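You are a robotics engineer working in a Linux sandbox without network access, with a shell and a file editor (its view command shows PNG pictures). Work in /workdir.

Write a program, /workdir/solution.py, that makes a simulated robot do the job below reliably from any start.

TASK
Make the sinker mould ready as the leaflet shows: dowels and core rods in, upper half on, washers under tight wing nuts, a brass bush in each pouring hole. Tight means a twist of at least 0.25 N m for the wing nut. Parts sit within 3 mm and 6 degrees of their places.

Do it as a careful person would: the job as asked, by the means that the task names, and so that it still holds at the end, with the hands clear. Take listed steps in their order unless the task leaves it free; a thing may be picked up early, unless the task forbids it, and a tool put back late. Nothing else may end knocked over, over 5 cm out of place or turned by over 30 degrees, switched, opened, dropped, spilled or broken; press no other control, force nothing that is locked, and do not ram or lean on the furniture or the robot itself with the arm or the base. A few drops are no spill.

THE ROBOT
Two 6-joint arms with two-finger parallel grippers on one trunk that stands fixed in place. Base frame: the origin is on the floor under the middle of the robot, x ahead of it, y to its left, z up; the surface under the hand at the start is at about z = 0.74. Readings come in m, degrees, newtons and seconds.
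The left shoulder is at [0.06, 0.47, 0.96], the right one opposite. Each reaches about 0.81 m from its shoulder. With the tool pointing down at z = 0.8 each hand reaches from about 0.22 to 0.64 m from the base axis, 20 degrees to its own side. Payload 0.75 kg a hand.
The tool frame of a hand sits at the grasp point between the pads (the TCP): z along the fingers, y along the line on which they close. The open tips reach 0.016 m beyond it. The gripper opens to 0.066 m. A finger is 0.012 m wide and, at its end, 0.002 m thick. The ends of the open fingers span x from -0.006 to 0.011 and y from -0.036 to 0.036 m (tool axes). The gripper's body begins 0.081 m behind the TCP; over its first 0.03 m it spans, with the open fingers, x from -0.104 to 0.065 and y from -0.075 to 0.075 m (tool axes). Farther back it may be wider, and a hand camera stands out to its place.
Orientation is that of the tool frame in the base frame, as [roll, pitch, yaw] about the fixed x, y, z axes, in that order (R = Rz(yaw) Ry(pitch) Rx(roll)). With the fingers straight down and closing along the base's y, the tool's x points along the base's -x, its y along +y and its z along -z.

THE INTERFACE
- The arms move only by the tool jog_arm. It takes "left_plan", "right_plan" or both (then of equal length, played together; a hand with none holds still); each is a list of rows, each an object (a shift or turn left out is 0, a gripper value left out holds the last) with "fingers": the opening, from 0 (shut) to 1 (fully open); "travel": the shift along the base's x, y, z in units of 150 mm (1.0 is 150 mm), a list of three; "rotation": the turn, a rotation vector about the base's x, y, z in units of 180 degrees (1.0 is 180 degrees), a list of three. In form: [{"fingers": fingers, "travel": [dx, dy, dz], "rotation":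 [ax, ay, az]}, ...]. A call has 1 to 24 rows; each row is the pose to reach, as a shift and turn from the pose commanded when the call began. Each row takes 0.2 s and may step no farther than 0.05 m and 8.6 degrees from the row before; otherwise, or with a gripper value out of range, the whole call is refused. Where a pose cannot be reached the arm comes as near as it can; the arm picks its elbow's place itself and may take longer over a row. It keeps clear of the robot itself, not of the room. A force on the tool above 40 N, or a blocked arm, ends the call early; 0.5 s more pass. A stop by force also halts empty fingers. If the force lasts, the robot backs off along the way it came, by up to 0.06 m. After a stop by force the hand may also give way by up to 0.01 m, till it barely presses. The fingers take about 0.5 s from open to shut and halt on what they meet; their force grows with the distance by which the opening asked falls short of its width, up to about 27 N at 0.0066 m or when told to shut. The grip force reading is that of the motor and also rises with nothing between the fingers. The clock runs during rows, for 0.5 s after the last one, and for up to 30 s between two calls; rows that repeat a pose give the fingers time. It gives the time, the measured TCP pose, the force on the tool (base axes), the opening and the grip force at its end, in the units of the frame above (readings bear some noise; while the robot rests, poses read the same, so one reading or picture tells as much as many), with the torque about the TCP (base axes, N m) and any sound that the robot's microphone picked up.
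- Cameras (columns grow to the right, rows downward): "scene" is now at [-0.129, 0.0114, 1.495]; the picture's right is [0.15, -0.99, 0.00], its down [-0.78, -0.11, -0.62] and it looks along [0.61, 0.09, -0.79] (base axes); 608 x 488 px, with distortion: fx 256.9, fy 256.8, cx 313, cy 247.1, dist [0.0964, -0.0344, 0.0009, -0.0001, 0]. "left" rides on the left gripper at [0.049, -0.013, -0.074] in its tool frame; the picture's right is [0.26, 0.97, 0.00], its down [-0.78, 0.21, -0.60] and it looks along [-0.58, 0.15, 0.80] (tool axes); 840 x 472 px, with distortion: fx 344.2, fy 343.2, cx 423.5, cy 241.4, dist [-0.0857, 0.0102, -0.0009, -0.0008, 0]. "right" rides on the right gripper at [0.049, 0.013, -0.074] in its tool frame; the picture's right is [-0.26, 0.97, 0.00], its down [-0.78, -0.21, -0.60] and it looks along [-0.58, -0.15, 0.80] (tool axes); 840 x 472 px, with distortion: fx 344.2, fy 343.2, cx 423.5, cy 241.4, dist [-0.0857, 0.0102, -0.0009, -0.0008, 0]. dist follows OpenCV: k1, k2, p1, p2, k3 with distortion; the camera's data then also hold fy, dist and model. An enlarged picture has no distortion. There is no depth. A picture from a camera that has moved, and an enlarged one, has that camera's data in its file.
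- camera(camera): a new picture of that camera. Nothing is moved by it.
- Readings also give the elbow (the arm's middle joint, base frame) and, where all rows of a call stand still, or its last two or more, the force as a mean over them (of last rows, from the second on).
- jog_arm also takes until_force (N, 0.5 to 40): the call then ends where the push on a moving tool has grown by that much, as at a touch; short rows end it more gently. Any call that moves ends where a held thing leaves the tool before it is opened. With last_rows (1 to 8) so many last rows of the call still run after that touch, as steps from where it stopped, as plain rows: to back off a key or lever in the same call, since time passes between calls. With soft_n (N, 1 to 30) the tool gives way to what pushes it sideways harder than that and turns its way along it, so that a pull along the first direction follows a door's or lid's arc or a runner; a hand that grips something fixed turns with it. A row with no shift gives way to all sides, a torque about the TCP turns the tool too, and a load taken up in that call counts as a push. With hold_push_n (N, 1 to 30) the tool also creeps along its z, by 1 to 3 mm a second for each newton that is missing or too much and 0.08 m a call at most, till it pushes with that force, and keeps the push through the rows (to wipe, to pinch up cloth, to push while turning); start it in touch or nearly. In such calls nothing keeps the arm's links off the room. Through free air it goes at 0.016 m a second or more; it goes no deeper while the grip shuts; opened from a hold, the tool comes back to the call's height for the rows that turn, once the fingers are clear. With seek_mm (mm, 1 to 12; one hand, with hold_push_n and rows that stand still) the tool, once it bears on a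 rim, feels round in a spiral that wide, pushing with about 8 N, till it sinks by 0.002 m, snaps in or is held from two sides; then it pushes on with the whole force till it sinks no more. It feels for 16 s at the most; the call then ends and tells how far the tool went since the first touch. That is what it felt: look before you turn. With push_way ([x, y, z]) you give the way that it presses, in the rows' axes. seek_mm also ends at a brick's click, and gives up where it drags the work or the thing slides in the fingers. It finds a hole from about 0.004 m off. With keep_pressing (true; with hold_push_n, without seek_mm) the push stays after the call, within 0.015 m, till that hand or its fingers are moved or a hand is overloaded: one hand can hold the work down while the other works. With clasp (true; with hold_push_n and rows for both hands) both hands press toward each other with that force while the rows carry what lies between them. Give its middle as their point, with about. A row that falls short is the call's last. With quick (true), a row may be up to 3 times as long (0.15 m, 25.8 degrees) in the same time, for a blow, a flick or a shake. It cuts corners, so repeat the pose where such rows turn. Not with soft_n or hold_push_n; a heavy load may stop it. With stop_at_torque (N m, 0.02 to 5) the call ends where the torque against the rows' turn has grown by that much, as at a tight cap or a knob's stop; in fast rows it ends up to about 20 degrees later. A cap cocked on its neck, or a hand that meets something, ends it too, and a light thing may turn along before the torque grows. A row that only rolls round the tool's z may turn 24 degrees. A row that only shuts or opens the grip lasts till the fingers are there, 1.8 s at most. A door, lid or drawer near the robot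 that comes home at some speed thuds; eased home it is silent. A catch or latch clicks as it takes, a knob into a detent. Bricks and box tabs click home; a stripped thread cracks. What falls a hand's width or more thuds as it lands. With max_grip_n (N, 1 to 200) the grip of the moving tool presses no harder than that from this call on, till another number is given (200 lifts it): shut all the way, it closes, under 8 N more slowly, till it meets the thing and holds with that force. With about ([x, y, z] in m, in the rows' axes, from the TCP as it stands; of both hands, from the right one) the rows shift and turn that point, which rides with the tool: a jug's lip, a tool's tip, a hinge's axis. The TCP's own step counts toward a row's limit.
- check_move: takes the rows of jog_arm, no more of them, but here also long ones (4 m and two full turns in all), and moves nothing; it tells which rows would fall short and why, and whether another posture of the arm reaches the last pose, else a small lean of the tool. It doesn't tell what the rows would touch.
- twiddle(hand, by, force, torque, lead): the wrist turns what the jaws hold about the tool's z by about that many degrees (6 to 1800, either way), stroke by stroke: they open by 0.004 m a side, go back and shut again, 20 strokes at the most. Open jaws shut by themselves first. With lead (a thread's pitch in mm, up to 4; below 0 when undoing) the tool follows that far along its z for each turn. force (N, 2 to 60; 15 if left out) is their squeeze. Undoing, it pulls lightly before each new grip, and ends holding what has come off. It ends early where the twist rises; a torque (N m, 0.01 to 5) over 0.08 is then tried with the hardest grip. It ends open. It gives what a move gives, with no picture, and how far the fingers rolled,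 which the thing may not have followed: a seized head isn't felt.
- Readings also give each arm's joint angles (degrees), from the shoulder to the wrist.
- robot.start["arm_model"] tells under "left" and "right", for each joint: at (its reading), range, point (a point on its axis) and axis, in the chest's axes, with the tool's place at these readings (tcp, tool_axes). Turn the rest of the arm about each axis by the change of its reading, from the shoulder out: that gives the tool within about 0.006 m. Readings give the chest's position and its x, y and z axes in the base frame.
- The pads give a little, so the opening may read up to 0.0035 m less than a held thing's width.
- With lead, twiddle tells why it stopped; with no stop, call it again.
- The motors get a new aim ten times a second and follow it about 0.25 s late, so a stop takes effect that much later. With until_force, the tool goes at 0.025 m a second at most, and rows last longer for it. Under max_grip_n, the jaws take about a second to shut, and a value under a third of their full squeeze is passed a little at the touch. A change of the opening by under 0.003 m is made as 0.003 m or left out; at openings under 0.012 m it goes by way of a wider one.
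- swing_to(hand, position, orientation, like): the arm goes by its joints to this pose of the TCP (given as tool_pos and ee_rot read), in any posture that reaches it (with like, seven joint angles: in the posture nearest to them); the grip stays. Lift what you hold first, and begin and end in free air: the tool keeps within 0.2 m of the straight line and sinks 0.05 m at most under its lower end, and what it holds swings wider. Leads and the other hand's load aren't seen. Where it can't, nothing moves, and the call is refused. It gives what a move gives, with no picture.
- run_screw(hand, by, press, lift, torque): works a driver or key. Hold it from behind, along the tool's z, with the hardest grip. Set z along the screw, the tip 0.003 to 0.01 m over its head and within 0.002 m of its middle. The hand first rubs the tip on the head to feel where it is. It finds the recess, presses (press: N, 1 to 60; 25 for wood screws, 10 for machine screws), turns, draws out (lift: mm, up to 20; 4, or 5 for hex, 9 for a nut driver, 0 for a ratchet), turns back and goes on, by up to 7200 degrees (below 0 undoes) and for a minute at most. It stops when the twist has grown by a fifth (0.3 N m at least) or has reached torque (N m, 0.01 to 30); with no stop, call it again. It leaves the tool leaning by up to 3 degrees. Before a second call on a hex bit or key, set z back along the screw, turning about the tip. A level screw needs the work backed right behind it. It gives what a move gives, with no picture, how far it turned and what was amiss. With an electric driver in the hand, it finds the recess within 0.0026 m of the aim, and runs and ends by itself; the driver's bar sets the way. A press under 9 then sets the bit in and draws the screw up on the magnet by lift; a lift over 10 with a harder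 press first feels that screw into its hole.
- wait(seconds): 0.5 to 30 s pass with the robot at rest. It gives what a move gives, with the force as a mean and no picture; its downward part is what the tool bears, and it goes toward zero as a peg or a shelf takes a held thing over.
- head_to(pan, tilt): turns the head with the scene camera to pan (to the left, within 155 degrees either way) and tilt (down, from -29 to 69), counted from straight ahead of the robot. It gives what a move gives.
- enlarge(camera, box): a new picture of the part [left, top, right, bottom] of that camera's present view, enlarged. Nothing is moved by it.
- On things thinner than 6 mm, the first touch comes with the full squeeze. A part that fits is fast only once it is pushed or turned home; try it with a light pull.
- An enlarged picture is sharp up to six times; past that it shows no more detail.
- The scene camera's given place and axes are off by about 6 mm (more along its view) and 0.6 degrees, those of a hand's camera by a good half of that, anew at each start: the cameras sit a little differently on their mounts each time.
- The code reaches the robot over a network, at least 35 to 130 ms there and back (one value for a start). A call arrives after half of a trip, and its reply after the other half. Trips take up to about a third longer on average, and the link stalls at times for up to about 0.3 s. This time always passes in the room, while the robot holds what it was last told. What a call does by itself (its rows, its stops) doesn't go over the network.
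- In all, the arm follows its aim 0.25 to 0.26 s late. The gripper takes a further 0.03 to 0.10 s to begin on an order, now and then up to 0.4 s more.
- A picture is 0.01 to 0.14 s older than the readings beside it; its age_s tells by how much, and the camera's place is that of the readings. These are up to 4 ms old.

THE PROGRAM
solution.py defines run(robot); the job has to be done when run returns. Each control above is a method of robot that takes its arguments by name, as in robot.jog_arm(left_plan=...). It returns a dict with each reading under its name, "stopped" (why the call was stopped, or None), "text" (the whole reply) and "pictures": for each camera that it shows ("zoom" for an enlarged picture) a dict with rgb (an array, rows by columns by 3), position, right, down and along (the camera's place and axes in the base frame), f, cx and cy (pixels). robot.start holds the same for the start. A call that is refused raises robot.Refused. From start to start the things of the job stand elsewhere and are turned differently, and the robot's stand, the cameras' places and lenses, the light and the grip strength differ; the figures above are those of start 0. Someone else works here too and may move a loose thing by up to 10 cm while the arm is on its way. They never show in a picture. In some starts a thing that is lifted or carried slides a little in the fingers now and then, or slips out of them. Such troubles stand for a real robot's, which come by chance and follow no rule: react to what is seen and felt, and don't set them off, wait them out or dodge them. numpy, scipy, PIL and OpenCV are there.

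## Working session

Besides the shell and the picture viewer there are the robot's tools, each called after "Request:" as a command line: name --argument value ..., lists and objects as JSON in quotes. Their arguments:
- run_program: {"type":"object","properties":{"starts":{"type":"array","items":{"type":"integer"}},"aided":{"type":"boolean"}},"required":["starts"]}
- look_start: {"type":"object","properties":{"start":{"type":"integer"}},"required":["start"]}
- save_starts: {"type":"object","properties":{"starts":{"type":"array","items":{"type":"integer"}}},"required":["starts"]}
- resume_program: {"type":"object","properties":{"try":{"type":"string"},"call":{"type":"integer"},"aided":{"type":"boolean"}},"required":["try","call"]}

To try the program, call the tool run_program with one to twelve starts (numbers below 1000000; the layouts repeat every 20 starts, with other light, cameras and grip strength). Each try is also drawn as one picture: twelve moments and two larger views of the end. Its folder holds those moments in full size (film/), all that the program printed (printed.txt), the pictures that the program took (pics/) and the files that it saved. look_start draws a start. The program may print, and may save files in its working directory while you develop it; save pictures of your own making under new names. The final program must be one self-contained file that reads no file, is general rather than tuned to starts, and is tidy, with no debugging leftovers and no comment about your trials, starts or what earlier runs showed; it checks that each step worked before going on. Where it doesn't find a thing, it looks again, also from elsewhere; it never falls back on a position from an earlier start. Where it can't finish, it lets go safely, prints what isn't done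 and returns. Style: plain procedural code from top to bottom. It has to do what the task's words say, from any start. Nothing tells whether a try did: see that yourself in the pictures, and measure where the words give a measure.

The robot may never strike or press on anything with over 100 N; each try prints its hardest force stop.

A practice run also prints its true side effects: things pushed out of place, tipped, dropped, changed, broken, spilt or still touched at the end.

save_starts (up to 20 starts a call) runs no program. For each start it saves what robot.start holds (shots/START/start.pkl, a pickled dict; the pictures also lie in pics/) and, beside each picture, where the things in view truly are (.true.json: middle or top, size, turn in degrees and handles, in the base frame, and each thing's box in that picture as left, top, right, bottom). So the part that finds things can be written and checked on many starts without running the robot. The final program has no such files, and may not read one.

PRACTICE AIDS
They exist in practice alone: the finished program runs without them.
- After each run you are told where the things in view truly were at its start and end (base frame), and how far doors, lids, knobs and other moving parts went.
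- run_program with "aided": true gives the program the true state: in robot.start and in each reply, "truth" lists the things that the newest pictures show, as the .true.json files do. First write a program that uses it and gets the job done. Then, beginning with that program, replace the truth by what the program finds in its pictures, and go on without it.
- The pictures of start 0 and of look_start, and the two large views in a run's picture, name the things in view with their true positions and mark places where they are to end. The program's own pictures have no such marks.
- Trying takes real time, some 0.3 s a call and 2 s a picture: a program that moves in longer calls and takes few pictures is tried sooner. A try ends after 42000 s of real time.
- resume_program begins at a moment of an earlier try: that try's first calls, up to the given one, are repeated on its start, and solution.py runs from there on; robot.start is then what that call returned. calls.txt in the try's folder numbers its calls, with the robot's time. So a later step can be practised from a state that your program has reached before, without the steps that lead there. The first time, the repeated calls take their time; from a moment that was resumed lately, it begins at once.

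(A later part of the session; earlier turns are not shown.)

```bash
cd /workdir && cat src/p5_find.py
```

```text
# ---------------------------------------------------------------- finding things

# Hues as the logarithms of red and blue over green, counted from the bench's own green.
COLOURS = ("bench", "wood", "dim", "grey", "dark", "orange", "brass", "gaudy", "taken")
BENCH, WOOD, DIM, GREY, DARK, ORANGE, BRASS, GAUDY, TAKEN = range(len(COLOURS))
HUES = {"bench": [(0, 0)], "wood": [(0.38, -0.18), (0.43, -0.28)], "grey": [(0.13, 0.07), (0.22, 0.11)],
        "orange": [(0.6, -0.4), (0.72, -0.65)], "brass": [(0.3, -0.7), (0.47, -0.68), (0.6, -1), (0.7, -1.5)],
        "gaudy": [(1.2, 0), (-0.4, 0.7)]}
# How well each colour of a pixel speaks for a face of the given colour. Dim is shadow, or metal that mirrors the ground.
LIKENESS = {"wood": (-1, 1, 0, -0.3, -0.2, 0, 0, 0, 0),
            "grey": (-1, -0.6, 0.25, 1, 0.3, -1, -1, 0, -0.5),
            "dark": (-1, -1, 0.35, 0.1, 1, -1, -1, -1, -0.5),
            "orange": (-1, -0.7, -0.5, -1, -0.5, 1, -0.3, 0, -0.5),
            "brass": (-1, -0.8, -0.4, -1, -0.2, -0.2, 1, -1, -0.5),
            "red": (0, 0, 0, -3, 0, 0, 0, 8, 0)}
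# The ways a thing may lie, as its turn about x in degrees.
RESTS = {"rod": (90,), "bush": (0, 180, 90, 50, 115), "dowel": (0, 90), "nut": (90, 120, 150, 180, 0)}
# The solids of a fitting on which a part may lie.
FLOORS = {"nut board": (0,), "rod board": (0,), "base": (0, 1, 2), "mould": (0, 1, -2)}


def colours_of(job, view):
    """The index in COLOURS of each pixel."""
    if view.colours is None:
        logs = np.log(view.smooth + 4)
        if view.camera not in job.green:
            few = logs[::8, ::8].reshape(-1, 3)
            few = few[few[:, 1] > 3.7]
            redness = few[:, 0] - few[:, 1]
            job.green[view.camera] = np.median(few[redness < np.percentile(redness, 8) + 0.06], 0)
        logs -= job.green[view.camera]
        red, blue = logs[..., 0] - logs[..., 1], logs[..., 2] - logs[..., 1]
        nearest, view.colours = np.full(red.shape, np.inf, np.float32), np.zeros(red.shape, np.uint8)
        for name, hues in HUES.items():
            for r, b in hues:
                distance = (red - r) ** 2 + (blue - b) ** 2
                view.colours[distance < nearest] = COLOURS.index(name)
                nearest = np.minimum(nearest, distance)
        stride = 4 if view.camera == "scene" else 8
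        few = cv2.medianBlur(view.smooth[::stride, ::stride, 1].astype(np.uint8), 17)
        shade = np.log((view.smooth[..., 1] + 4) / (cv2.resize(few, tuple(view.size)) + np.float32(4)))
        ground, level = view.colours <= WOOD, logs[..., 1]
        view.colours[ground & (shade < -0.28)] = DIM
        view.colours[ground & (shade < -0.7) & (level < -0.7) | (view.colours == GREY) & (level < -0.45)] = DARK
    return view.colours


def paint(canvas, pixels, value):
    cv2.fillConvexPoly(canvas, cv2.convexHull(np.round(pixels * 16).astype(np.int32)), value, shift=4)


def blank(view, canvas, form, T, value):
    """Paints over a form in a picture of the view's size."""
    for solid in form.solids:
        pixels, depth = project(view, apply(T, solid["corners"]))
        if depth.min() > 0.005:
            paint(canvas, pixels, value)


def faces_of(form):
    return list(dict.fromkeys(solid["colour"] for solid in form.solids if solid["colour"]))


def silhouette(view, form, T, stride):
    """A mask for each of the form's colours and one for a ring round it, and their corner in the thinned picture."""
    pixels = project(view, apply(T, form.corners))[0] / stride
    corner = np.floor(pixels.min(0)).astype(int) - 4
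    canvas = np.zeros(np.ceil(pixels.max(0) - corner + 5).astype(int)[::-1], np.uint8)
    faces = faces_of(form)
    for solid in form.solids:
        if solid["colour"]:
            paint(canvas, project(view, apply(T, solid["corners"]))[0] / stride - corner, faces.index(solid["colour"]) + 1)
    ring = cv2.dilate(canvas, np.ones((9, 9))) > cv2.dilate(canvas, np.ones((3, 3))) * 9
    return np.dstack([canvas == i + 1 for i in range(len(faces))] + [ring]).astype(np.float32), corner


def likeness_table(form):
    """For each colour of a pixel, what it counts in each mask of a silhouette."""
    rows = [LIKENESS[face] for face in faces_of(form)]
    return np.array(rows + [-1.0 * (np.array(rows[0]) == 1)], np.float32).T


def cut(image, corner, size, fill):
    return cv2.warpAffine(image, np.c_[np.eye(2), -corner], tuple(size), flags=cv2.INTER_NEAREST, borderValue=fill)


def colour_match(job, view, form, T, blockers):
    """How well the colours of what is in sight of a form are right, from -1 to 1."""
    if project(view, apply(T, form.corners))[1].min() < 0.02:
        return 0
    masks, corner = silhouette(view, form, T, 1)
    size = np.array(masks.shape[1::-1])
    window = Record(T=view.T, f=view.f, centre=view.centre - corner)
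    patch = cut(colours_of(job, view), corner, size, 255)
    for other, place, _ in blockers:
        if other in (FORMS["finger -"], FORMS["finger +"]):
            blank(window, patch, other, place, 255)
    seen = patch < 255
    return (masks[seen][:, :-1] * likeness_table(form)[patch[seen], :-1]).sum() / (masks[seen][:, :-1].sum() + 20)


def wrong_way_up(job, view, thing, T):
    """Whether a close view belies which end of a bush is which.

    One that lies shows brass where its spigot is. Of one that stands, the funnel is darker than its rim, and the
    shoulder is not.
    """
    if thing.kind != "bush" or thing.hand or view.camera == "scene":
        return False
    facing = unit(view.T[:3, 3] - T[:3, 3]) @ T[:3, 2]
    if abs(T[2, 2]) < 0.7:
        ends = np.array([np.outer(np.linspace(*span, 9), EZ) for span in ((-10.5, -7), (14.8, 18.3))]) * MM
        spigot, beyond = (sample(colours_of(job, view), project(view, apply(T, ends))[0].round()) == BRASS).mean(1)
        return abs(facing) < 0.65 and beyond > spigot + 0.5
    rings = np.array([oval(0, 0, 11.2 if facing > 0 else -3.4, radius) for radius in (8, 10.2)]) * MM
    inside, rim = np.median(sample(view.smooth, project(view, apply(T, rings))[0])[..., 1], 1)
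    return abs(facing) > 0.7 and (inside < 0.8 * rim) != (facing > 0)


def unexplained(job, view, thing):
    """A mask of the pixels of a hand's view that are neither on the lettering nor on the outline of another thing."""
    mask, place, thing.T = np.ones(view.size[::-1], np.float32), thing.T, None
    if job.base.kind == "mould":
        blank(view, mask, FORMS["lettering"], job.base.T, 0)
    for other in known(job) + fingers_of(job, view.camera):
        _, _, pixels, normals = outline(view, FORMS[other.kind], place_of(job, other), blockers_for(job, view, other))
        for pixel, along in zip(pixels, 9 * normals[:, ::-1] * [1, -1]):
            cv2.line(mask, np.int32(pixel - along), np.int32(pixel + along), 0, 5)
    thing.T = place
    return mask


def own_support(view, mask, form, T, blockers):
    """The share of a form's outline within a mask that lies on edges; what is hidden of it counts a little against it."""
    trust, _, pixels, normals = outline(view, form, T, blockers)
    own = trust * sample(mask, pixels[None])[0]
    return own @ nearest_edges(view, pixels, normals, 1.2)[1] / (0.7 * own.sum() + 0.3 * outline(view, form, T, [])[0].sum())


def borne_out(job, view, thing, found, blockers):
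    """Whether a fit is to be believed.

    Where the edges leave that open, the colour decides for a part far away, and for a nut, which is as grey as the
    mould under it, the edges that nothing else explains. The upper half has to fit well, since much of its outline
    also fits one hole farther on.
    """
    form = FORMS[thing.kind]
    if not 0.42 < found.support < 0.62 or thing.kind not in PARTS or thing.kind in LARGE:
        return found.support > (0.68 if thing.kind == "upper" else 0.42)
    if view.camera == "scene":
        return colour_match(job, view, form, found.T, blockers) > 0.2
    return (thing.kind == "nut" and not thing.hand and lies_on_mould(job, thing)
            and own_support(view, unexplained(job, view, thing), form, found.T, blockers) > 0.42)


def point_at(view, pixel, height):
    """The point of a pixel's ray at the given height."""
    ray = view.T[:3, :3] @ np.r_[(pixel - view.centre) / view.f, 1]
    return view.T[:3, 3] + ray * (height - view.T[2, 3]) / min(ray[2], -0.05)


def floor_under(job, point_over):
    """The height of the bench, a board or a step of the mould under a point, which may depend on that height."""
    floor = TABLE
    for thing in known(job, *FITTINGS):
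        for index in FLOORS[thing.kind]:
            corners = FORMS[thing.kind].solids[index]["corners"]
            low, high = corners.min(0), corners.max(0)
            local = (point_over(TABLE + high[2]) - thing.T[:3, 3]) @ thing.T[:3, :2]
            if (local > low[:2]).all() and (local < high[:2]).all():
                floor = max(floor, TABLE + high[2])
    return floor


def lies_on_mould(job, thing):
    return job.base.T is not None and (np.abs(apply(inverse(job.base.T), thing.T[:3, 3])[:2]) < (0.135, 0.06)).all()


def keep_above_ground(job, thing):
    """A small part shows its distance badly; one that is seen sunk into the bench or a board is taken to rest on it."""
    points = apply(thing.T, FORMS[thing.kind].point)
    lowest = points[points[:, 2].argmin()]
    sunk = min(floor_under(job, lambda _: point) for point in (lowest, thing.T[:3, 3])) - lowest[2]
    if sunk > MM and not lies_on_mould(job, thing):
        rise = lever(thing.T[:3, 3], lowest)[2] / (0.5 * MM)
        learn(job, np.eye(len(job.P))[thing.slot], job.P[thing.slot, thing.slot], np.outer(rise, rise), rise * sunk / (0.5 * MM))


def settle(job, nut):
    """A nut shows its distance badly; one that is seen about standing or lying on the ground is taken to do so."""
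    up, slot = nut.T[:3, 2], np.eye(len(job.P))[nut.slot]
    stands = up[2] > 0.7
    rest = pose(nut.T[:3, 3], turn(np.cross(up, EZ if stands else unit(up * [1, 1, 0]))) @ nut.T[:3, :3])
    rest[2, 3] = floor_under(job, lambda _: nut.T[:3, 3]) + (10 if stands else 7.8) * MM
    d, tilting = gap(rest, nut.T), unit(np.cross(up, EZ))
    if abs(d[2]) < 4 * MM and np.linalg.norm(d[3:]) < 10 * DEG:
        H = np.diag([0, 0, 1 / (0.3 * MM) ** 2, 0, 0, 0])
        H[3:, 3:] = (np.diag([1, 1, 0]) if stands else np.outer(tilting, tilting)) / DEG ** 2
        learn(job, slot, job.P[nut.slot, nut.slot], H, H @ d)


def standing(job, view, kind, pixel, R):
    """The pose with the turn R and its origin on the ray of a pixel at which a thing stands on what is under it."""
    height = -(FORMS[kind].corners @ R[2]).min()
    floor = TABLE if kind in FITTINGS else floor_under(job, lambda level: point_at(view, pixel, level + height))
    return pose(point_at(view, pixel, floor + height), R)


def rests_of(kind, most, leans=()):
    """The turns in which a thing may lie or lean, with up to so many headings for each way."""
    return [(spin(2, yaw) @ spin(0, rest * DEG))[:3, :3] for rest in RESTS.get(kind, (0,)) + leans
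            for yaw in np.linspace(0, 2 * np.pi, 1 if kind in ROUND and rest % 180 == 0 else most, endpoint=False)]


def guesses(job, view, colours, kind, pixel):
    """The poses near a pixel that explain the colours best, each unlike the others, with their scores."""
    form, table = FORMS[kind], likeness_table(FORMS[kind])
    radius = form.radius * view.f / project(view, point_at(view, pixel, TABLE + 0.02))[1]
    stride = max(1, round(radius / 28))
    at, found = np.round(pixel / stride).astype(int), []
    colours = np.ascontiguousarray(colours[::stride, ::stride])
    for R in rests_of(kind, min(72, int(1600 * form.radius))):
        masks, corner = silhouette(view, form, standing(job, view, kind, pixel, R), stride)
        size = np.array(masks.shape[1::-1])
        scores = cv2.matchTemplate(table[cut(colours, at - size + 1, 2 * size - 1, TAKEN)], masks, cv2.TM_CCORR)
        _, score, _, shift = cv2.minMaxLoc(scores * masks[::-1, ::-1].max(-1))
        T = standing(job, view, kind, pixel + (at - size + 1 + shift - corner) * stride, R)
        found.append((score, score / masks[..., :-1].sum(), T))
    kept = []
    found.sort(key=lambda guess: -guess[0])
    for score, share, T in found:
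        if share > 0.15 and score > 0.6 * found[0][0]:
            if all(np.linalg.norm(gap(T, other)[3:]) > 0.6 for _, other in kept):
                kept.append((score, T))
    return [(score / kept[0][0], T) for score, T in kept[:5 if view.camera == "scene" else 12]]


def first_doubt(view, kind, T):
    """What is open about a guess: mostly how high along its ray it lies and how it leans."""
    if kind in FITTINGS:
        return doubt(np.array([6, 6, 0.01]), np.array([0.01, 0.01, 3]))
    ray = unit(T[:3, 3] - view.T[:3, 3])
    spread = doubt(*{"upper": (4, np.array([5, 5, 3])), "rod": (2, np.array([12, 12, 5]))}.get(kind, (1.5, 8)))
    spread[:3, :3] += np.outer(ray, ray) * (6 * MM) ** 2
    if kind == "rod":
        spread = lever(apply(T, [0, 0, -29 * MM]), T[:3, 3]) @ spread @ lever(apply(T, [0, 0, -29 * MM]), T[:3, 3]).T
    return spread


def fitted_guesses(job, view, colours, thing, pixel):
    """The fits of a thing near a pixel."""
    form, blockers, fits = FORMS[thing.kind], blockers_for(job, view, thing), []
    for share, T in guesses(job, view, colours, thing.kind, pixel):
        spread = first_doubt(view, thing.kind, T)
        found = fit(view, form, T, spread, blockers)
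        if found:
            found.match = colour_match(job, view, form, found.T, blockers)
            found.worth = found.support + 0.5 * share + 0.3 * found.match - 0.005 * found.d @ np.linalg.solve(spread, found.d)
            found.ground = ground_share(view, colours, form, found.T)
            found.kind, found.guess, found.spread = thing.kind, T, spread
            fits.append(found)
    return sorted(fits, key=lambda found: -found.worth)


def take_guess(job, view, thing, found):
    """Enters a fresh find in the filter, tied to the camera that saw it."""
    thing.T = found.guess
    sway = -relative_sway(job, view, thing)
    sway[:, thing.slot] = sway[[2, 3, 4] if thing.kind in FITTINGS else [2]] = 0
    believe(job, thing, found.guess, found.spread, sway=sway)
    sight(job, view, thing, found.d, least=0.4)
    carry_along(job)


def free_colours(job, view, besides=None):
    """The colours of a view with the fingers and the known things but the boards painted over.

    Orange and brass stay on the mould, which has neither.
    """
    colours = colours_of(job, view).copy()
    small, large = np.zeros((2, *colours.shape), np.uint8)
    for thing in known(job) + (fingers_of(job, view.camera) if view.camera in HANDS else []):
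        if thing is not besides and thing.kind not in BOARDS and (not thing.hand or thing.hand == view.camera):
            blank(view, large if thing.kind in LARGE else small, FORMS[thing.kind], place_of(job, thing), 1)
    large[(colours == ORANGE) | (colours == BRASS)] = 0
    colours[cv2.dilate(small | large, np.ones((3, 3))) > 0] = TAKEN
    return colours


def blobs(job, view, colours, kind, count):
    """The pixels where the colour of a kind stands out most from bench and boards, at about its size."""
    form = FORMS[kind]
    size = min(form.solids[0]["radius"], np.sort(np.ptp(form.solids[0]["corners"], axis=0))[1] * 0.8)
    size *= 0.6 * view.f / project(view, point_at(view, view.size / 2, TABLE))[1]
    stride = max(1, int(size / 3))

    def mean(image, width):
        small = cv2.blur(image.astype(np.float32), (stride, stride))[::stride, ::stride]
        return cv2.GaussianBlur(small, (0, 0), width * size / stride)

    key = np.maximum(likeness_table(form)[:, :2 if kind == job.base.kind else 1].max(1), 0)[colours]
    level = mean(key, 1) - mean(key, 2.5)
    ground = mean(colours <= DIM, 2.5) / (mean(colours != TAKEN, 2.5) - mean(key == 1, 2.5) * (kind in ("rod", "upper")) + 0.01)
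    peaks = np.argwhere((level == cv2.dilate(level, np.ones((7, 7)))) & (level > 0.06) & (ground > (0.65 if kind == "rod" else 0.45)))
    pixels = []
    for peak in peaks[np.argsort(-level[tuple(peaks.T)])]:
        pixel = peak[::-1] * float(stride)
        x, y, _ = point_at(view, pixel, TABLE + 0.01)
        if job.front - 0.005 < x < 0.74 and abs(y) < 0.68 and all(np.linalg.norm(pixel - other) > (3.5 if kind == "rod" else 2) * size for other in pixels):
            pixels.append(pixel)
    return pixels[:count]


def ground_share(view, colours, form, T):
    """The share of bench and board in the picture just round a form."""
    masks, corner = silhouette(view, form, T, 2)
    patch = cut(colours[::2, ::2], corner, masks.shape[1::-1], TAKEN)[masks[..., -1] > 0]
    return ((patch <= DIM).sum() + 10) / ((patch != TAKEN).sum() + 10)


def convincing(found):
    return found.support > 0.45 and found.match > 0.25 and found.ground > 0.5


def discover(job, view):
    """Finds in a view the things whose place is not known, large ones first."""
    for kinds in ((job.base.kind,), BOARDS, ("upper",), ("rod", "bush"), ("washer", "nut", "dowel")):
        wanted = {kind: missing(job, kind) for kind in kinds if missing(job, kind)}
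        if not wanted:
            continue
        aim_view(job, view)
        colours = free_colours(job, view)
        fits = [found for kind, things in wanted.items()
                for pixel in blobs(job, view, colours, kind, len(things) + (2 if kind in FITTINGS else 7))
                for found in fitted_guesses(job, view, colours, things[0], pixel)[:1]]
        for found in sorted(fits, key=lambda found: -found.support - 0.3 * found.match):
            taken = [thing.T[:3, 3] for thing in known(job, *kinds) if not thing.hand]
            taken += [point for kind, point in job.mistakes if kind == found.kind]
            alone = all(np.linalg.norm(found.T[:3, 3] - point) > (0.1 if found.kind in FITTINGS else 0.015) for point in taken)
            if wanted[found.kind] and alone and convincing(found):
                take_guess(job, view, wanted[found.kind].pop(), found)


def second_opinion(job, view, thing, found):
    """How well the scene camera's last view bears out a fit from another view."""
    ray, spread = unit(found.T[:3, 3] - view.T[:3, 3]), doubt(1, 3)
    spread[:3, :3] += np.outer(ray, ray) * (3 * MM) ** 2
    aim_view(job, job.scene)
    blockers = blockers_for(job, job.scene, thing)
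    other = fit(job.scene, FORMS[thing.kind], found.T, spread, blockers)
    return other.support + 0.5 * colour_match(job, job.scene, FORMS[thing.kind], other.T, blockers) if other else 0.6


def unrest(job, heights, thing, T):
    """How many millimetres a part at T would be off resting on the ground, with a tenth for each degree of an odd lean."""
    points = apply(T, FORMS[thing.kind].point)
    sunk = floor_under(job, lambda _: points[points[:, 2].argmin()]) - points[:, 2].min()
    afloat = (points[:, 2] - heights[cells_of(points)]).min()
    lean = np.abs(angle_between(T[:3, 2], EZ) / DEG - np.array([0, 90, 180] + [120] * (thing.kind == "nut"))).min()
    return np.clip(max(sunk, afloat) / MM - 2, 0, 6) + 0.1 * np.clip(lean - 8, 0, 15)


def guesses_by_edges(job, view, mask, thing):
    """The poses within some centimetres of a part's believed place that lay its outline best on the edges in a mask."""
    edge_maps(view, 1)
    maps = edge_maps(Record(edges={0: view.edges[0] * cv2.pyrDown(mask)[..., None] ** 4}), 4)
    shifts, found = np.array(list(product(np.arange(-12, 13, 3) * MM, repeat=2))), []
    spots = thing.T[:3, 3] + np.array(list(product((-0.024, 0, 0.024), (-0.024, 0, 0.024), [0])))
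    for pixel, R in product(project(view, spots)[0], rests_of(thing.kind, 24, (30, 65) if thing.kind == "washer" else ())):
        T = standing(job, view, thing.kind, pixel, R)
        trust, points, pixels, normals = outline(view, FORMS[thing.kind], T, [])
        if within(view, pixel, 40) and trust.sum() > 20:
            moves = pixel_slopes(view, points, T[:3, 3])[..., :2]
            scores = edge_score(maps, pixels + np.tensordot(shifts, moves, (1, 2)), normals, trust)
            found.append((scores.max(), standing(job, view, thing.kind, pixel + moves.mean(0) @ shifts[scores.argmax()], R)))
    return [T for _, T in sorted(found, key=lambda guess: -guess[0])[:40]]


def fits_by_edges(job, view, thing):
    """The fits of a part that explain edges which nothing else does; on the mould, its colour does not stand out."""
    form, blockers, mask, fits = FORMS[thing.kind], blockers_for(job, view, thing), unexplained(job, view, thing), []
    for T in guesses_by_edges(job, view, mask, thing):
        spread = doubt(np.array([2, 2, 1.5]), np.array([4, 4, 8]))
        found = fit(view, form, T, spread, blockers)
        if found:
            share = own_support(view, mask, form, found.T, blockers)
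            found.worth, found.guess, found.spread = 0.4 + 2 * share, T, spread
            fits += [found] * int(share > (0.53 if thing.kind == "nut" else 0.62))
    return fits


def identify(job, view, thing):
    """Settles from a close view how a part lies at or near its believed place; tells whether it is there."""
    aim_view(job, view)
    colours, place = free_colours(job, view, thing), thing.T[:3, 3]
    pixels = [project(view, place)[0]] + blobs(job, view, colours, thing.kind, 2)
    fits = [found for pixel in pixels if np.linalg.norm(point_at(view, pixel, place[2]) - place) < 0.06
            for found in fitted_guesses(job, view, colours, thing, pixel) if convincing(found) and found.support > 0.55]
    if lies_on_mould(job, thing) and thing.kind not in ("rod", "bush"):
        fits += fits_by_edges(job, view, thing)
    heights = room_of(job, thing).tips
    for found in fits:
        found.worth -= 3 * np.linalg.norm(found.T[:3, 3] - place) + 0.05 * unrest(job, heights, thing, found.T)
        found.worth -= 0.3 * wrong_way_up(job, view, thing, found.T)
        found.worth += 0.6 * second_opinion(job, view, thing, found) if thing.surveyed else 0
    if fits:
        take_guess(job, view, thing, max(fits, key=lambda found: found.worth))
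        if thing.surveyed:
            sight(job, job.scene, thing)
        keep_above_ground(job, thing)
    return bool(fits)


def scene_picture(job, point):
    """The sharpest picture that the scene camera gives round a point."""
    middle = project(job.wide, np.array(point))[0]
    return job.robot.enlarge(camera="scene", box=[*(middle - (51, 41)), *(middle + (51, 41))])["pictures"]["zoom"]


def glance(job, point):
    """The scene camera's view of a point with the hands where they are."""
    view = make_view(scene_picture(job, point), "scene")
    for hand in HANDS:
        view.screens.append((FORMS["gripper"], tool_of(job, hand), 0))
        view.screens += [(FORMS[finger.kind], place_of(job, finger), 2 * MM) for finger in fingers_of(job, hand)]
    return view


def scene_view(job):
    """Joins enlarged pictures of the scene camera into one sharp view of the whole bench."""
    plain = job.robot.camera(camera="scene")["pictures"]["scene"]
    wide = job.wide = Record(T=camera_pose(plain), f=plain["f"], centre=np.array([plain["cx"], plain["cy"]]))
    tiles = [scene_picture(job, (x, y, TABLE)) for x in (0.37, 0.6) for y in (0.52, 0.26, 0, -0.26, -0.52)]
    f = tiles[-1]["f"]
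    frame = project(wide, np.array([(0.21, 0.7, TABLE), (0.21, -0.7, TABLE), (0.85, 0, TABLE)]))[0]
    frame = (frame - wide.centre) * f / wide.f
    centre = -frame.min(0)
    image = np.zeros((*np.ptp(frame, axis=0).astype(int)[::-1], 3), np.uint8)
    for tile in [plain] + tiles:
        k = f / tile["f"]
        warp = np.c_[k * np.eye(2), centre - k * np.array([tile["cx"], tile["cy"]])]
        cv2.warpAffine(tile["rgb"], warp, image.shape[1::-1], image, cv2.INTER_LINEAR, cv2.BORDER_TRANSPARENT)
    return make_view(dict(plain, rgb=image, f=f, cx=centre[0], cy=centre[1]), "scene")
```

```bash
cd /workdir && (bash dev/mocks.sh > /tmp/mocks.txt 2>&1 &) ; cat dev/mocks.sh; cat dev/at.py; cat dev/mk.sh
```

```text
cd /workdir/dev; (python3 mock.py 0 3 1 22 24 25 26 27 28 9 2>&1 | cut -c1-330 > /tmp/m1 & python3 mock.py 10 11 32 33 34 15 36 37 18 39 2>&1 | cut -c1-330 > /tmp/m2; wait); cat /tmp/m1 /tmp/m2 | grep -v "mould is ready" | sed -E 's/ cpu [0-9]+ sim [0-9]+//; s/([a-z][lr])[0-9]+\([0-9]+\/([0-9]+)\)/\1\2/g'
import sys,glob,json,re,os,pickle,time; sys.path.insert(0,'/workdir')
import solution as S
from solution import *
def pic(f):
    p=json.load(open(f)); p['rgb']=cv2.imread(f[:-4]+'png')[...,::-1].copy(); return p
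LOGS={}
def log(run):
    if run not in LOGS: LOGS[run]=pickle.load(open(f'/workdir/runs/{run}/log.pkl','rb'))
    return LOGS[run]
def picfile(run,n):
    L=log(run); want=L[n][2]['pictures']['zoom']['position']; k=sum(1 for e in L[:n+1] if 'zoom' in e[2].get('pictures',{}))
    return sorted(glob.glob(f'/workdir/runs/{run}/pics/*_zoom.json'),key=lambda f:int(f.split('/')[-1].split('_')[0]))[k-1]
def view_at(job,run,n,besides=None):
    L=log(run); h=L[n][1]['camera']; note_readings(job,next(e[2] for e in L[n::-1] if 'left_tool_pos' in e[2]))
    v=make_view(pic(picfile(run,n)),h)
    if h!='scene': study(job,v,besides)
    return v
def state(run,ck): return load(None,f'/workdir/runs/{run}/c{ck}.pkl')
cd /workdir; if [ "$1" = e0 ]; then cat src/p[1-9]_*.py dev/aid.py > solution.py; else cat src/p[1-9]_*.py dev/aid.py dev/trace.py dev/$1.py dev/logwrap.py > solution.py; fi; python3 dev/undef.py
```

```bash
cd /workdir && cat src/p8_handle.py
```

```text
# ---------------------------------------------------------------- picking up and putting down

# How far above its seat a part first meets the mould, and the points of the part that meet it (millimetres).
ENTRY = dict(dowel=15, rod=3.5, upper=28, washer=12, nut=8, bush=7.6)
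LEADS = dict(dowel=[(0, 0, -15)], rod=[(0, 0, -10), (0, 0, 37)], upper=[(x, 0, -8) for x in STUD_X],
             washer=[(0, 0, -2)], nut=[(0, 0, -10)], bush=[(0, 0, -11)])
# How far over its seat a part is let go at most, and how far down it is taken if not all the way (millimetres).
RELEASE_HEIGHT = dict(dowel=5, rod=4.5, upper=5, washer=9.5, nut=14, bush=4.5)
DEEP_ENOUGH = dict(rod=1.6, washer=8.5, nut=5)
# How far the aim may lead a part that does not follow it.
MOST_LEAD = 6 * MM
# How far a part that has been let into its seat may be from it.
SEAT_PLAY = {kind: doubt(np.array([0.4, 1.2 if kind == "rod" else 0.4, 2.5]), 0.5) for kind in PARTS}
# The wrist's strokes on a wing nut: the fingers go some way before they meet the wings.
WING_PLAY = 43 * DEG
STROKE, STROKE_END = np.pi + WING_PLAY, 160 * DEG
ROUND_HUB, CLEAR_OF_WINGS = 22 * MM, 58 * MM
# The torque (N m) to which a nut is tightened; it leaves a margin for the friction in the wrist.
TIGHT = 0.5
# The forces (N) from which on a pull and a push can't be the friction in the arm's joints.
PULL_FELT, PUSH_FELT = 6.5, 12


def opening_for(room, T, width):
    """The widest opening for which the finger tips have room at T."""
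    spaces = np.array([tip_room(room.tips, T[None], width, play)[0] for play in PLAYS])
    return width + PLAYS[np.argmax(spaces > min(spaces.max(), 0) - MM)]


def grip_pose(job, move):
    """The tool's pose for a move's grip, with the finger tips just clear of the ground, and the opening to come with."""
    room, T = room_of(job, move.thing), move.thing.T @ move.turn @ move.grip.T
    opening = opening_for(room, T, move.grip.width)
    space = tip_room(room.plain.ravel(), T[None], move.grip.width, opening - move.grip.width)[0]
    return lifted(job, move.hand, T, np.clip(0.7 * MM - space, 0, LEEWAY)), opening


def come_down(job, hand, T, point):
    """Lowers a point of the tool the last centimetre, making up for what the first steps missed.

    It ends early where the hand bears on something, and tells how high over its place the point is.
    """
    extra = np.zeros(3)
    for height in (11, 7, 3, 0, 0, 0):
        goal = lifted(job, hand, T, height * MM)
        creep(job, hand, pose(extra) @ goal, point)
        off = apply(tool_of(job, hand), point) - apply(goal, point)
        if job.arms[hand].force[2] > PUSH_FELT or not height and off[2] < 0.6 * MM:
            break
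        extra -= off * ([0.4, 0.4, 0] if height else [0, 0, 0.8])
    return off[2] + height * MM


def is_gripping(arm):
    return arm.opening > arm.asked + 0.7 * MM


def check_loose(job, hand, thing):
    """Looks at a thing before it is touched; a part that fits poorly where it was is made out anew."""
    view = look(job, hand, thing)
    if not follow_up(job, view, thing, (0.7, 1.5), (3, 6)) and (thing.kind in LARGE or not identify(job, view, thing)):
        thing.sure = False
        raise Trouble(f"the {thing.kind} is not where it was")
    if thing.kind == "nut":
        settle(job, thing)


def find_held(job, hand, view):
    """Tells whether a view shows how the held part sits in the hand."""
    thing = job.arms[hand].held
    if not is_gripping(job.arms[hand]):
        raise Trouble(f"the {thing.kind} has slipped out of the hand")
    return bool(follow_up(job, view, thing, (0.4, 1.5), (2.5, 9)))


def still_serves(job, move):
    """Looks at a part from the hand's present place and tells whether the move to take it still stands."""
    before = grip_pose(job, move)[0]
    check_loose(job, move.hand, move.thing)
    moved = gap(grip_pose(job, move)[0], before)
    costs = grip_costs(job, room_of(job, move.thing), [move.thing.T], move.turn[None], [move.grip])[0]
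    return np.linalg.norm(moved / np.repeat([0.02, 0.4], 3)) < 1 and costs[0, HANDS.index(move.hand), 0] < move.effort + 2


def come_near(job, move):
    """Takes a hand to just over the part of a move; tells whether two looks on the way bear the move out."""
    T, opening = grip_pose(job, move)
    travel(job, move.hand, lifted(job, move.hand, T, 0.05), opening)
    if not still_serves(job, move):
        return False
    glide(job, move.hand, lifted(job, move.hand, grip_pose(job, move)[0], 0.016))
    if still_serves(job, move):
        return True
    lift(job, move.hand, 0.03)
    return False


def pick_up(job, move, route):
    """Takes a part and tells in which hand; the move is chosen anew if a closer look speaks against it."""
    thing = move.thing
    thing.tries += 1
    for _ in range(4):
        if come_near(job, move):
            break
        move = best_move(job, thing, route)
        if move.cost == np.inf:
            raise Trouble(f"no grip for the {thing.kind}")
    else:
        raise Trouble(f"no steady grip for the {thing.kind}")
    hand, arm = move.hand, job.arms[move.hand]
    T, opening = grip_pose(job, move)
    set_jaws(job, hand, opening)
    thing.sure = thing.surveyed = False
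    thing.misses += 1
    if come_down(job, hand, T, TIP) > 4 * MM:
        raise Trouble(f"the fingers do not get down to the {thing.kind}")
    set_jaws(job, hand, 0)
    for board in known(job, *BOARDS):
        if np.linalg.norm((board.T - T)[:2, 3]) < 0.18:
            shake(job, board, 0.3, 0.1)
    if not (is_gripping(arm) and -4.5 * MM < arm.opening - move.grip.width < 3 * MM):
        set_jaws(job, hand, opening)
        raise Trouble(f"the fingers missed the {thing.kind}")
    meant = inverse(move.grip.T)
    held = nudge(meant, gap(inverse(tool_of(job, hand)) @ thing.T @ move.turn, meant) * [1, 0, 1, 0, 1, 0])
    believe(job, thing, held, doubt(0.8, 8 if thing.kind == "nut" else 2.5), hand)
    arm.held, arm.grip, arm.load, thing.misses = thing, move.grip, move.grip.load, 0
    lift(job, hand, 0.045, 7 * MM)
    find_held(job, hand, look(job, hand))
    return hand


def let_go(job, hand):
    """Opens the hand and draws it up; the part has been entered where it should come to rest, and is looked for there."""
    arm = job.arms[hand]
    thing, T = arm.held, tool_of(job, hand)
    arm.held, arm.load = None, 0
    if thing.kind == "upper":
        follow(job, hand, [arm.q])
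    set_jaws(job, hand, opening_for(room_of(job, thing), T, arm.grip.width))
    if is_rolled(T):
        glide(job, hand, drawn_back(T), 7 * MM)
    lift(job, hand, 0.04, 7 * MM)
    thing.sure = bool(follow_up(job, look(job, hand, thing), thing, (0.3, 1), (3, 10)))


def set_down(job, hand, route, index, turned):
    """Lets a held part go at a place of its route, from which it falls into that place's rest."""
    thing, goal, rest = job.arms[hand].held, route.places[index] @ turned, route.rests[index] @ turned
    travel(job, hand, lifted(job, hand, goal @ inverse(thing.T), 0.04))
    glide(job, hand, lifted(job, hand, goal @ inverse(thing.T), 0.018))
    height = -0.5 * MM if find_held(job, hand, look(job, hand)) else 3 * MM
    come_down(job, hand, raised(goal, height) @ inverse(thing.T), thing.T[:3, 3])
    rest = nudge(rest, np.r_[gap(place_of(job, thing), goal)[:2], 0, 0, 0, 0])
    believe(job, thing, rest, doubt(0.8, 2), sway=np.diag([1, 1, 0, 0, 0, 1]) @ tool_sway(job, hand, rest[:3, 3]))
    let_go(job, hand)


def lay_down(job, hand):
    """Lowers a held part onto whatever is under it and lets go there."""
    thing, T = job.arms[hand].held, tool_of(job, hand)
    points = np.vstack([apply(thing.T, FORMS[thing.kind].point), *hand_points(job.arms[hand].opening)])
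    follow(job, hand, line_to(job, hand, raised(T, -headroom(room_of(job).tips, T[None], points)[0]), 7 * MM), rest=1)
    believe(job, thing, place_of(job, thing), doubt(3, 6))
    let_go(job, hand)


def misfit(job, thing, seat):
    """How far each leading point of a part is from where it belongs."""
    leads = np.array(LEADS[thing.kind]) * MM
    return apply(place_of(job, thing), leads) - apply(job.base.T @ seat, leads)


def over_seat(job, thing, seat, height):
    """The tool's pose that holds a part some millimetres over a seat; a nut keeps the heading that it has."""
    goal = raised(job.base.T @ seat, height * MM)
    if thing.kind == "nut":
        goal = goal @ spin(2, yaw_of(inverse(goal) @ place_of(job, thing)))
    return goal @ inverse(thing.T)


def hold_over(job, hand, seat, height):
    thing = job.arms[hand].held
    creep(job, hand, over_seat(job, thing, seat, height), apply(thing.T, np.mean(LEADS[thing.kind], 0) * MM))


def check_both(job, hand):
    """Finds the mould and, as it tells, the held part in one picture.

    The scene camera helps out where the upper half or the fingers hide the mould from the hand's own camera.
    """
    thing, view = job.arms[hand].held, look(job, hand, job.base)
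    seen = find_held(job, hand, view)
    if thing.kind == "upper" or not follow_up(job, view, job.base, (0.3, 0.1), (2.5, 1.5)):
        view = glance(job, job.base.T[:3, 3] + 0.04 * EZ)
        if not follow_up(job, view, job.base, (0.3, 0.1), (2.5, 1.5)):
            raise Trouble("the mould is not where it was")
    found = thing.kind == "upper" and sight(job, view, thing)
    if found and not found.good:
        raise Trouble("the upper half is not where it was in the hand")
    return seen


def line_up(job, hand, seat, extra):
    """Brings a held part just over where it enters a seat; extra gathers what the aim has to lead by."""
    thing, seen = job.arms[hand].held, False
    height = ENTRY[thing.kind] + 2.5
    for tries in range(8):
        for more in (6, 3, 0):
            hold_over(job, hand, pose(extra) @ seat, height + more)
        seen = seen or check_both(job, hand)
        if not seen and tries > 1:
            raise Trouble(f"the {thing.kind} is not seen in the hand")
        off = misfit(job, thing, seat) @ job.base.T[:3, :3] - height * MM * EZ
        if seen and np.linalg.norm(off[:, :2], axis=1).max() < (0.4 + 0.07 * tries) * MM:
            break
        extra[:] = np.clip(extra - off.mean(0) * (0.6 if tries else 0.3), -MOST_LEAD, MOST_LEAD)


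def heights_over(job, thing, seat):
    """How many millimetres a held part is over its seat; a rod swivels in the fingers, so only its handle counts."""
    return misfit(job, thing, seat)[:1 if thing.kind == "rod" else None, 2] / MM


def is_in(job, thing, seat):
    """Whether a held part is far enough into a seat to be let go."""
    aside = np.abs(misfit(job, thing, seat)[:, :2]).max()
    return heights_over(job, thing, seat).max() < RELEASE_HEIGHT[thing.kind] and aside < 4 * MM


def lower(job, hand, aim, seat):
    """Lowers a held part step by step until it is in its seat or stays behind."""
    thing = job.arms[hand].held
    wanted = ENTRY[thing.kind] - 1
    for step in range(10):
        hold_over(job, hand, aim, wanted)
        height = heights_over(job, thing, seat).mean()
        if height < DEEP_ENOUGH.get(thing.kind, 0.8) or height > wanted + 4.5:
            break
        wanted = max(wanted - (3 if step < 2 else 5), min(wanted - 3, -1))


def feel_in(job, hand):
    """Lets a held part that bears on a rim feel round for its hole and sink into it."""
    arm = job.arms[hand]
    note_readings(job, job.robot.jog_arm(**{hand + "_plan": [{}, {}]}, hold_push_n=6, seek_mm=3, push_way=[0, 0, -1]))
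    arm.way = np.zeros(6)
    swing(job, hand, aim_for(arm, hand, arm.q, arm.q))
    check_both(job, hand)


def insert(job, hand, seat):
    """Lowers a held part into its seat, with a new aim each time that it does not find its way in."""
    thing, extra = job.arms[hand].held, np.zeros(3)
    entry = ENTRY[thing.kind]
    travel(job, hand, lifted(job, hand, job.base.T @ seat @ inverse(thing.T), (entry + 25) * MM))
    check_both(job, hand)
    glide(job, hand, over_seat(job, thing, seat, entry + 6), 6 * MM)
    for tries in range(6):
        aim = pose(np.r_[job.dice.normal(size=2), 0] * 0.1 * tries * MM) @ seat
        line_up(job, hand, aim, extra)
        lower(job, hand, pose(extra) @ aim, seat)
        for _ in range(dict(upper=3, dowel=1, bush=1, washer=tries // 2).get(thing.kind, 0)):
            if not is_in(job, thing, seat):
                feel_in(job, hand)
        if is_in(job, thing, seat):
            return
    raise Trouble(f"the {thing.kind} does not go in")


def note_seat(job, thing, seats):
    """Enters a part as seated if it is seen in one of some seats, and tells so."""
    local = inverse(job.base.T) @ thing.T
    leeway = np.array(dict(dowel=(2.5, 2.5, 4), rod=(1.5, 2.5, 4), nut=(2.5, 2.5, 3.5)).get(thing.kind, 2.5)) * MM
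    for seat in seats if thing.sure else ():
        askew = np.linalg.norm(gap(local, seat)[3:]) if thing.kind == "upper" else angle_between(local[:3, 2], seat[:3, 2])
        if np.linalg.norm(gap(local, seat)[:3] / leeway) < 1 and askew < (1 if thing.kind == "upper" else 5) * DEG:
            thing.seat = local
            job.base.kind = "mould" if thing.kind == "upper" else job.base.kind
            carry_along(job)
    return thing.seat is not None


def sticks(job, upper):
    """Whether the upper half is over its seat, but higher at one end."""
    off = misfit(job, upper, SEATS["upper"][0])
    return upper.sure and np.abs(off[:, :2]).max() < 3 * MM and 2.5 * MM < off[:, 2].max() and off[:, 2].min() < 10 * MM


def set_finger(job, thing, point):
    """Sets shut fingers on a point that is given in the axes of a thing, and tells with which hand."""
    hand, T = pose_over(job, apply(thing.T, point), TIP[2], 0)
    if hand is None:
        raise Trouble(f"no finger gets at the {thing.kind}")
    travel(job, hand, lifted(job, hand, T, 0.04), FULL_OPENING)
    if not follow_up(job, look(job, hand, thing), thing, (0.7, 1.5), (3, 3)):
        thing.sure = False
        raise Trouble(f"the {thing.kind} is not where it was")
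    set_jaws(job, hand, 0)
    T = pose(apply(thing.T, point), T[:3, :3]) @ pose(-TIP)
    glide(job, hand, lifted(job, hand, T, 0.016))
    come_down(job, hand, T, TIP)
    thing.sure = thing.surveyed = False
    return hand


def press_down(job, upper):
    """Presses on the higher end of the upper half, and looks at it again."""
    hand = set_finger(job, upper, np.array([np.sign(upper.T[2, 0]) * 84, -6, 8]) * MM)
    arm = job.arms[hand]
    push = yielding(hand, arm.q, 0, -12 * EZ) - yielding(hand, arm.q, 0)
    path = [arm.q] * 3 + line_to(job, hand, raised(tool_of(job, hand), -3 * MM), 4 * MM)
    aims = [aim_for(arm, hand, q, last) + min(1, i / 3) * push for i, (q, last) in enumerate(zip(path[1:], path), 1)]
    send(job, hand, aims + aims[-1:] * 2)
    lift(job, hand, 0.045)
    set_jaws(job, hand, FULL_OPENING)
    upper.sure = bool(follow_up(job, look(job, hand, upper), upper, (0.3, 0.5), (3, 3)))


def push_aside(job, thing):
    """Pushes a part along the ground to where there is more room."""
    thing.tries, thing.misses = thing.tries + 1, 0
    start, end = best_push(job, thing)
    hand = set_finger(job, thing, apply(inverse(thing.T), start))
    glide(job, hand, pose(end - start) @ tool_of(job, hand), 5 * MM)
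    thing.T = pose((end - thing.T[:3, 3]) * [1, 1, 0]) @ thing.T
    glide(job, hand, pose(4 * MM * unit(start - end)) @ tool_of(job, hand))
    lift(job, hand, 0.045)


# ---------------------------------------------------------------- the wing nuts

def find_on_stud(job, view, nut, seat, vague):
    """Tells whether a view shows a nut on a stud, about as it is believed to be or else turned any way."""
    def try_at(yaw, play, least):
        spread = doubt(np.array([0.2, 0.2, play]), np.array([0.3, 0.3, 9]))
        believe_on_base(job, nut, seat @ pose(np.clip(local[2, 3], 0, 8 * MM) * EZ) @ spin(2, yaw), spread)
        return sight(job, view, nut, least=least) or Record(support=0, good=False)

    local = inverse(job.base.T @ seat) @ nut.T
    if not vague and try_at(yaw_of(local), 0.6, 0.6).good:
        return True
    return try_at(max(np.arange(0, 180, 18) * DEG, key=lambda yaw: try_at(yaw, 3, 1).support), 3, None).good


def is_on_stud(job, view, nut):
    """Tells whether a nut that is believed to lie near a stud is on it, and enters it so."""
    before = nut.T
    for seat in free_seats(job, "nut") if job.base.kind == "mould" else ():
        if np.linalg.norm((job.base.T @ seat - before)[:2, 3]) < 0.03:
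            nut.T = raised(job.base.T @ seat, 5 * MM)
            if find_on_stud(job, view, nut, seat, vague=True):
                nut.stud = seat
                return True
            believe(job, nut, before, doubt(5, 5))
    return False


def on_stud(job, hand, nut, vague=False):
    """Looks at a nut on its stud and gives its height over the seat."""
    view = look(job, hand, job.base)
    if not follow_up(job, view, job.base, (0.2, 0.1), (2.5, 1.5)):
        raise Trouble("the mould is not where it was")
    if not find_on_stud(job, view, nut, nut.stud, vague):
        nut.stud = None
        lose(job, nut)
        raise Trouble("the nut is not on its stud")
    return nut.T[2, 3] - (job.base.T @ nut.stud)[2, 3]


def over_stud(job, nut, height):
    """The tool's pose on the stud's axis and square to the wings, with the tips at a height over the nut's seat."""
    return job.base.T @ nut.stud @ spin(2, yaw_of(inverse(job.base.T) @ nut.T)) @ pose(height * EZ) @ DOWN @ pose(-TIP * EZ)


def wound_back(job, hand, T):
    """T turned by half turns so that the wrist has a whole stroke ahead of it."""
    roll, first = readings_for(job, hand, T)[0][5], STROKE_END - STROKE - 20 * DEG
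    return T @ spin(2, (roll - first) % np.pi + first - roll)


def straddle(job, hand, nut):
    """Sets the open hand round the nut, ready for a stroke."""
    arm = job.arms[hand]
    for _ in range(4):
        T = wound_back(job, hand, over_stud(job, nut, -4 * MM))
        roll = readings_for(job, hand, T)[0][5]
        if abs(roll - arm.q[5]) > 15 * DEG:
            swing(job, hand, np.r_[arm.aim[:5], roll])
        off = apply(tool_of(job, hand), TIP * EZ) - apply(T, TIP * EZ)
        if np.linalg.norm(off * [1, 1, 0.5]) < 1.5 * MM:
            break
        creep(job, hand, T, TIP * EZ)


def twist(job, hand):
    """Rolls the wrist clockwise to the end of its stroke; tells whether it met a resistance before."""
    arm = job.arms[hand]
    for _ in range(6):
        axis, angles = chain(hand, arm.aim)[0][:3, 2], np.arange(8 * DEG, min(STROKE_END + 4 * DEG - arm.aim[5], 3), 8 * DEG)
        if not len(angles):
            break
        rows = [dict(rotation=list(axis * angle / np.pi)) for angle in angles]
        reply = job.robot.jog_arm(**{hand + "_plan": rows}, stop_at_torque=0.3)
        stopped = reply["stopped"] or ""
        if "torque" in stopped or "left the tool" in stopped:
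            note_readings(job, reply)
            swing(job, hand, np.r_[arm.aim[:5], arm.q[5]])
            if "torque" in stopped:
                return True
        else:
            take_reply(job, hand, reply)
            arm.aim = arm.aim + angles[-1] * np.eye(6)[5]
    return False


def tighten(job, hand):
    """Presses on the wings until the wrist steadily bears the torque that is wanted; tells whether it came to that."""
    arm, torques = job.arms[hand], [0]
    while len(torques) < 16 and arm.q[5] < JOINT_HIGH[5] - 4 * DEG and min(torques[-2:]) < TIGHT:
        swing(job, hand, np.r_[arm.aim[:5], arm.q[5] + 4 * DEG])
        torques.append(arm.torque)
    swing(job, hand, np.r_[arm.aim[:5], arm.q[5] - 3 * DEG])
    return min(torques[-2:]) >= TIGHT


def has_caught(job, hand):
    """Tells by a light pull whether the thread holds the nut."""
    T = tool_of(job, hand)
    for height in (3, 6):
        creep(job, hand, raised(T, height * MM))
        if job.arms[hand].force[2] < -PULL_FELT:
            return True
    return False


def start_nut(job, hand, seat):
    """Sets a held nut on its stud, gives it its first turn and lets go."""
    arm = job.arms[hand]
    nut = arm.held
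    for _ in range(4):
        roll = readings_for(job, hand, job.base.T @ seat @ inverse(nut.T))[0][5]
        insert(job, hand, seat @ spin(2, roll + STROKE_END))
        twist(job, hand)
        if has_caught(job, hand):
            break
        lift(job, hand, 0.02)
    else:
        raise Trouble("the nut does not catch")
    local = seat @ pose(7 * MM * EZ) @ spin(2, yaw_of(inverse(job.base.T) @ place_of(job, nut)))
    believe_on_base(job, nut, local, doubt(1, 1))
    arm.held, nut.stud = None, seat
    set_jaws(job, hand, CLEAR_OF_WINGS)
    creep(job, hand, tool_of(job, hand))


def run_down(job, nut):
    """Turns a started nut down by its wings between loose fingers, and tightens it."""
    above = over_stud(job, nut, 0.025)
    hand = min(HANDS, key=lambda hand: strain(job, hand, np.array([wound_back(job, hand, above)]))[0] + job.arms[hand].parked)
    if np.linalg.norm((tool_of(job, hand) - above)[:3, 3]) > 0.04:
        travel(job, hand, wound_back(job, hand, above), CLEAR_OF_WINGS)
    heights = [on_stud(job, hand, nut, vague=True)]
    while len(heights) < 28 and (len(heights) < 9 or heights[-1] < max(heights[-7:]) - MM):
        straddle(job, hand, nut)
        heights.append(on_stud(job, hand, nut))
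        straddle(job, hand, nut)
        set_jaws(job, hand, ROUND_HUB)
        tight = twist(job, hand) and tighten(job, hand)
        nut.T = pose(nut.T[:3, 3]) @ spin(2, yaw_of(tool_of(job, hand)) + WING_PLAY)
        set_jaws(job, hand, CLEAR_OF_WINGS)
        if tight:
            lift(job, hand, 0.03)
            on_stud(job, hand, nut)
            nut.sure = True
            if note_seat(job, nut, [nut.stud]):
                return
            break
    raise Trouble("the nut does not go down")


# ---------------------------------------------------------------- drawing the base

HARDEST_PULL = 28


def compliance(hand, q):
    T, points, axes = chain(hand, q)
    J = np.cross(axes, T[:3, 3] - points).T
    return J / STIFFNESS @ J.T


def draw_along(job, stroke, goal):
    """Eases the weight of the gripped base and leads the finger tips to a goal, pulling as hard as it takes."""
    hand, arm = stroke.hand, job.arms[stroke.hand]
    first, in_vain = tool_of(job, hand), 0
    pull, easing = 4 * unit(goal - apply(first, TIP)[:2]), -3 if abs(first[2, 1]) > 0.1 else 3
    for _ in range(len(stroke.states) + 8):
        T = tool_of(job, hand)
        step = goal - apply(T, TIP)[:2]
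        if np.linalg.norm(step) < 6 * MM or arm.opening < 0.045 or in_vain > 2:
            break
        step *= min(1, 0.012 / np.linalg.norm(step))
        wanted = pose(np.r_[apply(T, TIP)[:2] + step, apply(first, TIP)[2]]) @ spin(2, yaw_of(T @ inverse(first)))
        q = solve(job, hand, wanted @ pose(R=first[:3, :3]) @ pose(-TIP))
        aim = q + yielding(hand, q, 0, np.r_[pull, easing]) + np.sign(q - arm.q) * FRICTION_LAG * [1, 1, 1, 0, 0, 0]
        send(job, hand, [(aim + arm.aim) / 2, aim, aim])
        moved = (apply(tool_of(job, hand), TIP) - apply(T, TIP))[:2]
        pull = pull + 0.8 * np.linalg.solve(compliance(hand, q)[:2, :2], step - moved)
        in_vain += np.linalg.norm(pull) > HARDEST_PULL and np.linalg.norm(moved) < 2 * MM
        pull *= min(1, HARDEST_PULL / np.linalg.norm(pull))


def drag(job, stroke):
    """Takes the base by one end, draws it along a stroke and finds it again; a stroke that fails is not tried again."""
    hand, arm, base = stroke.hand, job.arms[stroke.hand], job.base
    travel(job, hand, lifted(job, hand, base.T @ stroke.grip, 0.06), FULL_OPENING)
    check_loose(job, hand, base)
    glide(job, hand, lifted(job, hand, base.T @ stroke.grip, 0.025))
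    glide(job, hand, base.T @ stroke.grip, 6 * MM)
    set_jaws(job, hand, 0)
    held, before = inverse(tool_of(job, hand)) @ base.T, state_of(base.T)
    start, goal = (on_base(state, stroke.end * DRAG_X, BLOCK_Y * MM) for state in (before, stroke.states[-1]))
    try:
        draw_along(job, stroke, goal)
    except Trouble as trouble:
        print(trouble)
    for _ in range(2):
        send(job, hand, [arm.q + yielding(hand, arm.q, 0)] * 2)
    believe(job, base, base_poses(state_of(tool_of(job, hand) @ held)), doubt(0.01, 0.01))
    for board in known(job, *BOARDS):
        shake(job, board, 1, 0.3)
    set_jaws(job, hand, FULL_OPENING)
    lift(job, hand, 0.07)
    if not follow_up(job, look(job, hand, base), base, (7, 3.5), (14, 7)):
        raise Trouble("the base is not where it was drawn")
    if np.linalg.norm(on_base(state_of(base.T), stroke.end * DRAG_X, BLOCK_Y * MM) - start) < 0.3 * np.linalg.norm(goal - start):
        job.vain.append((before, stroke.end, unit(goal - start)))
```

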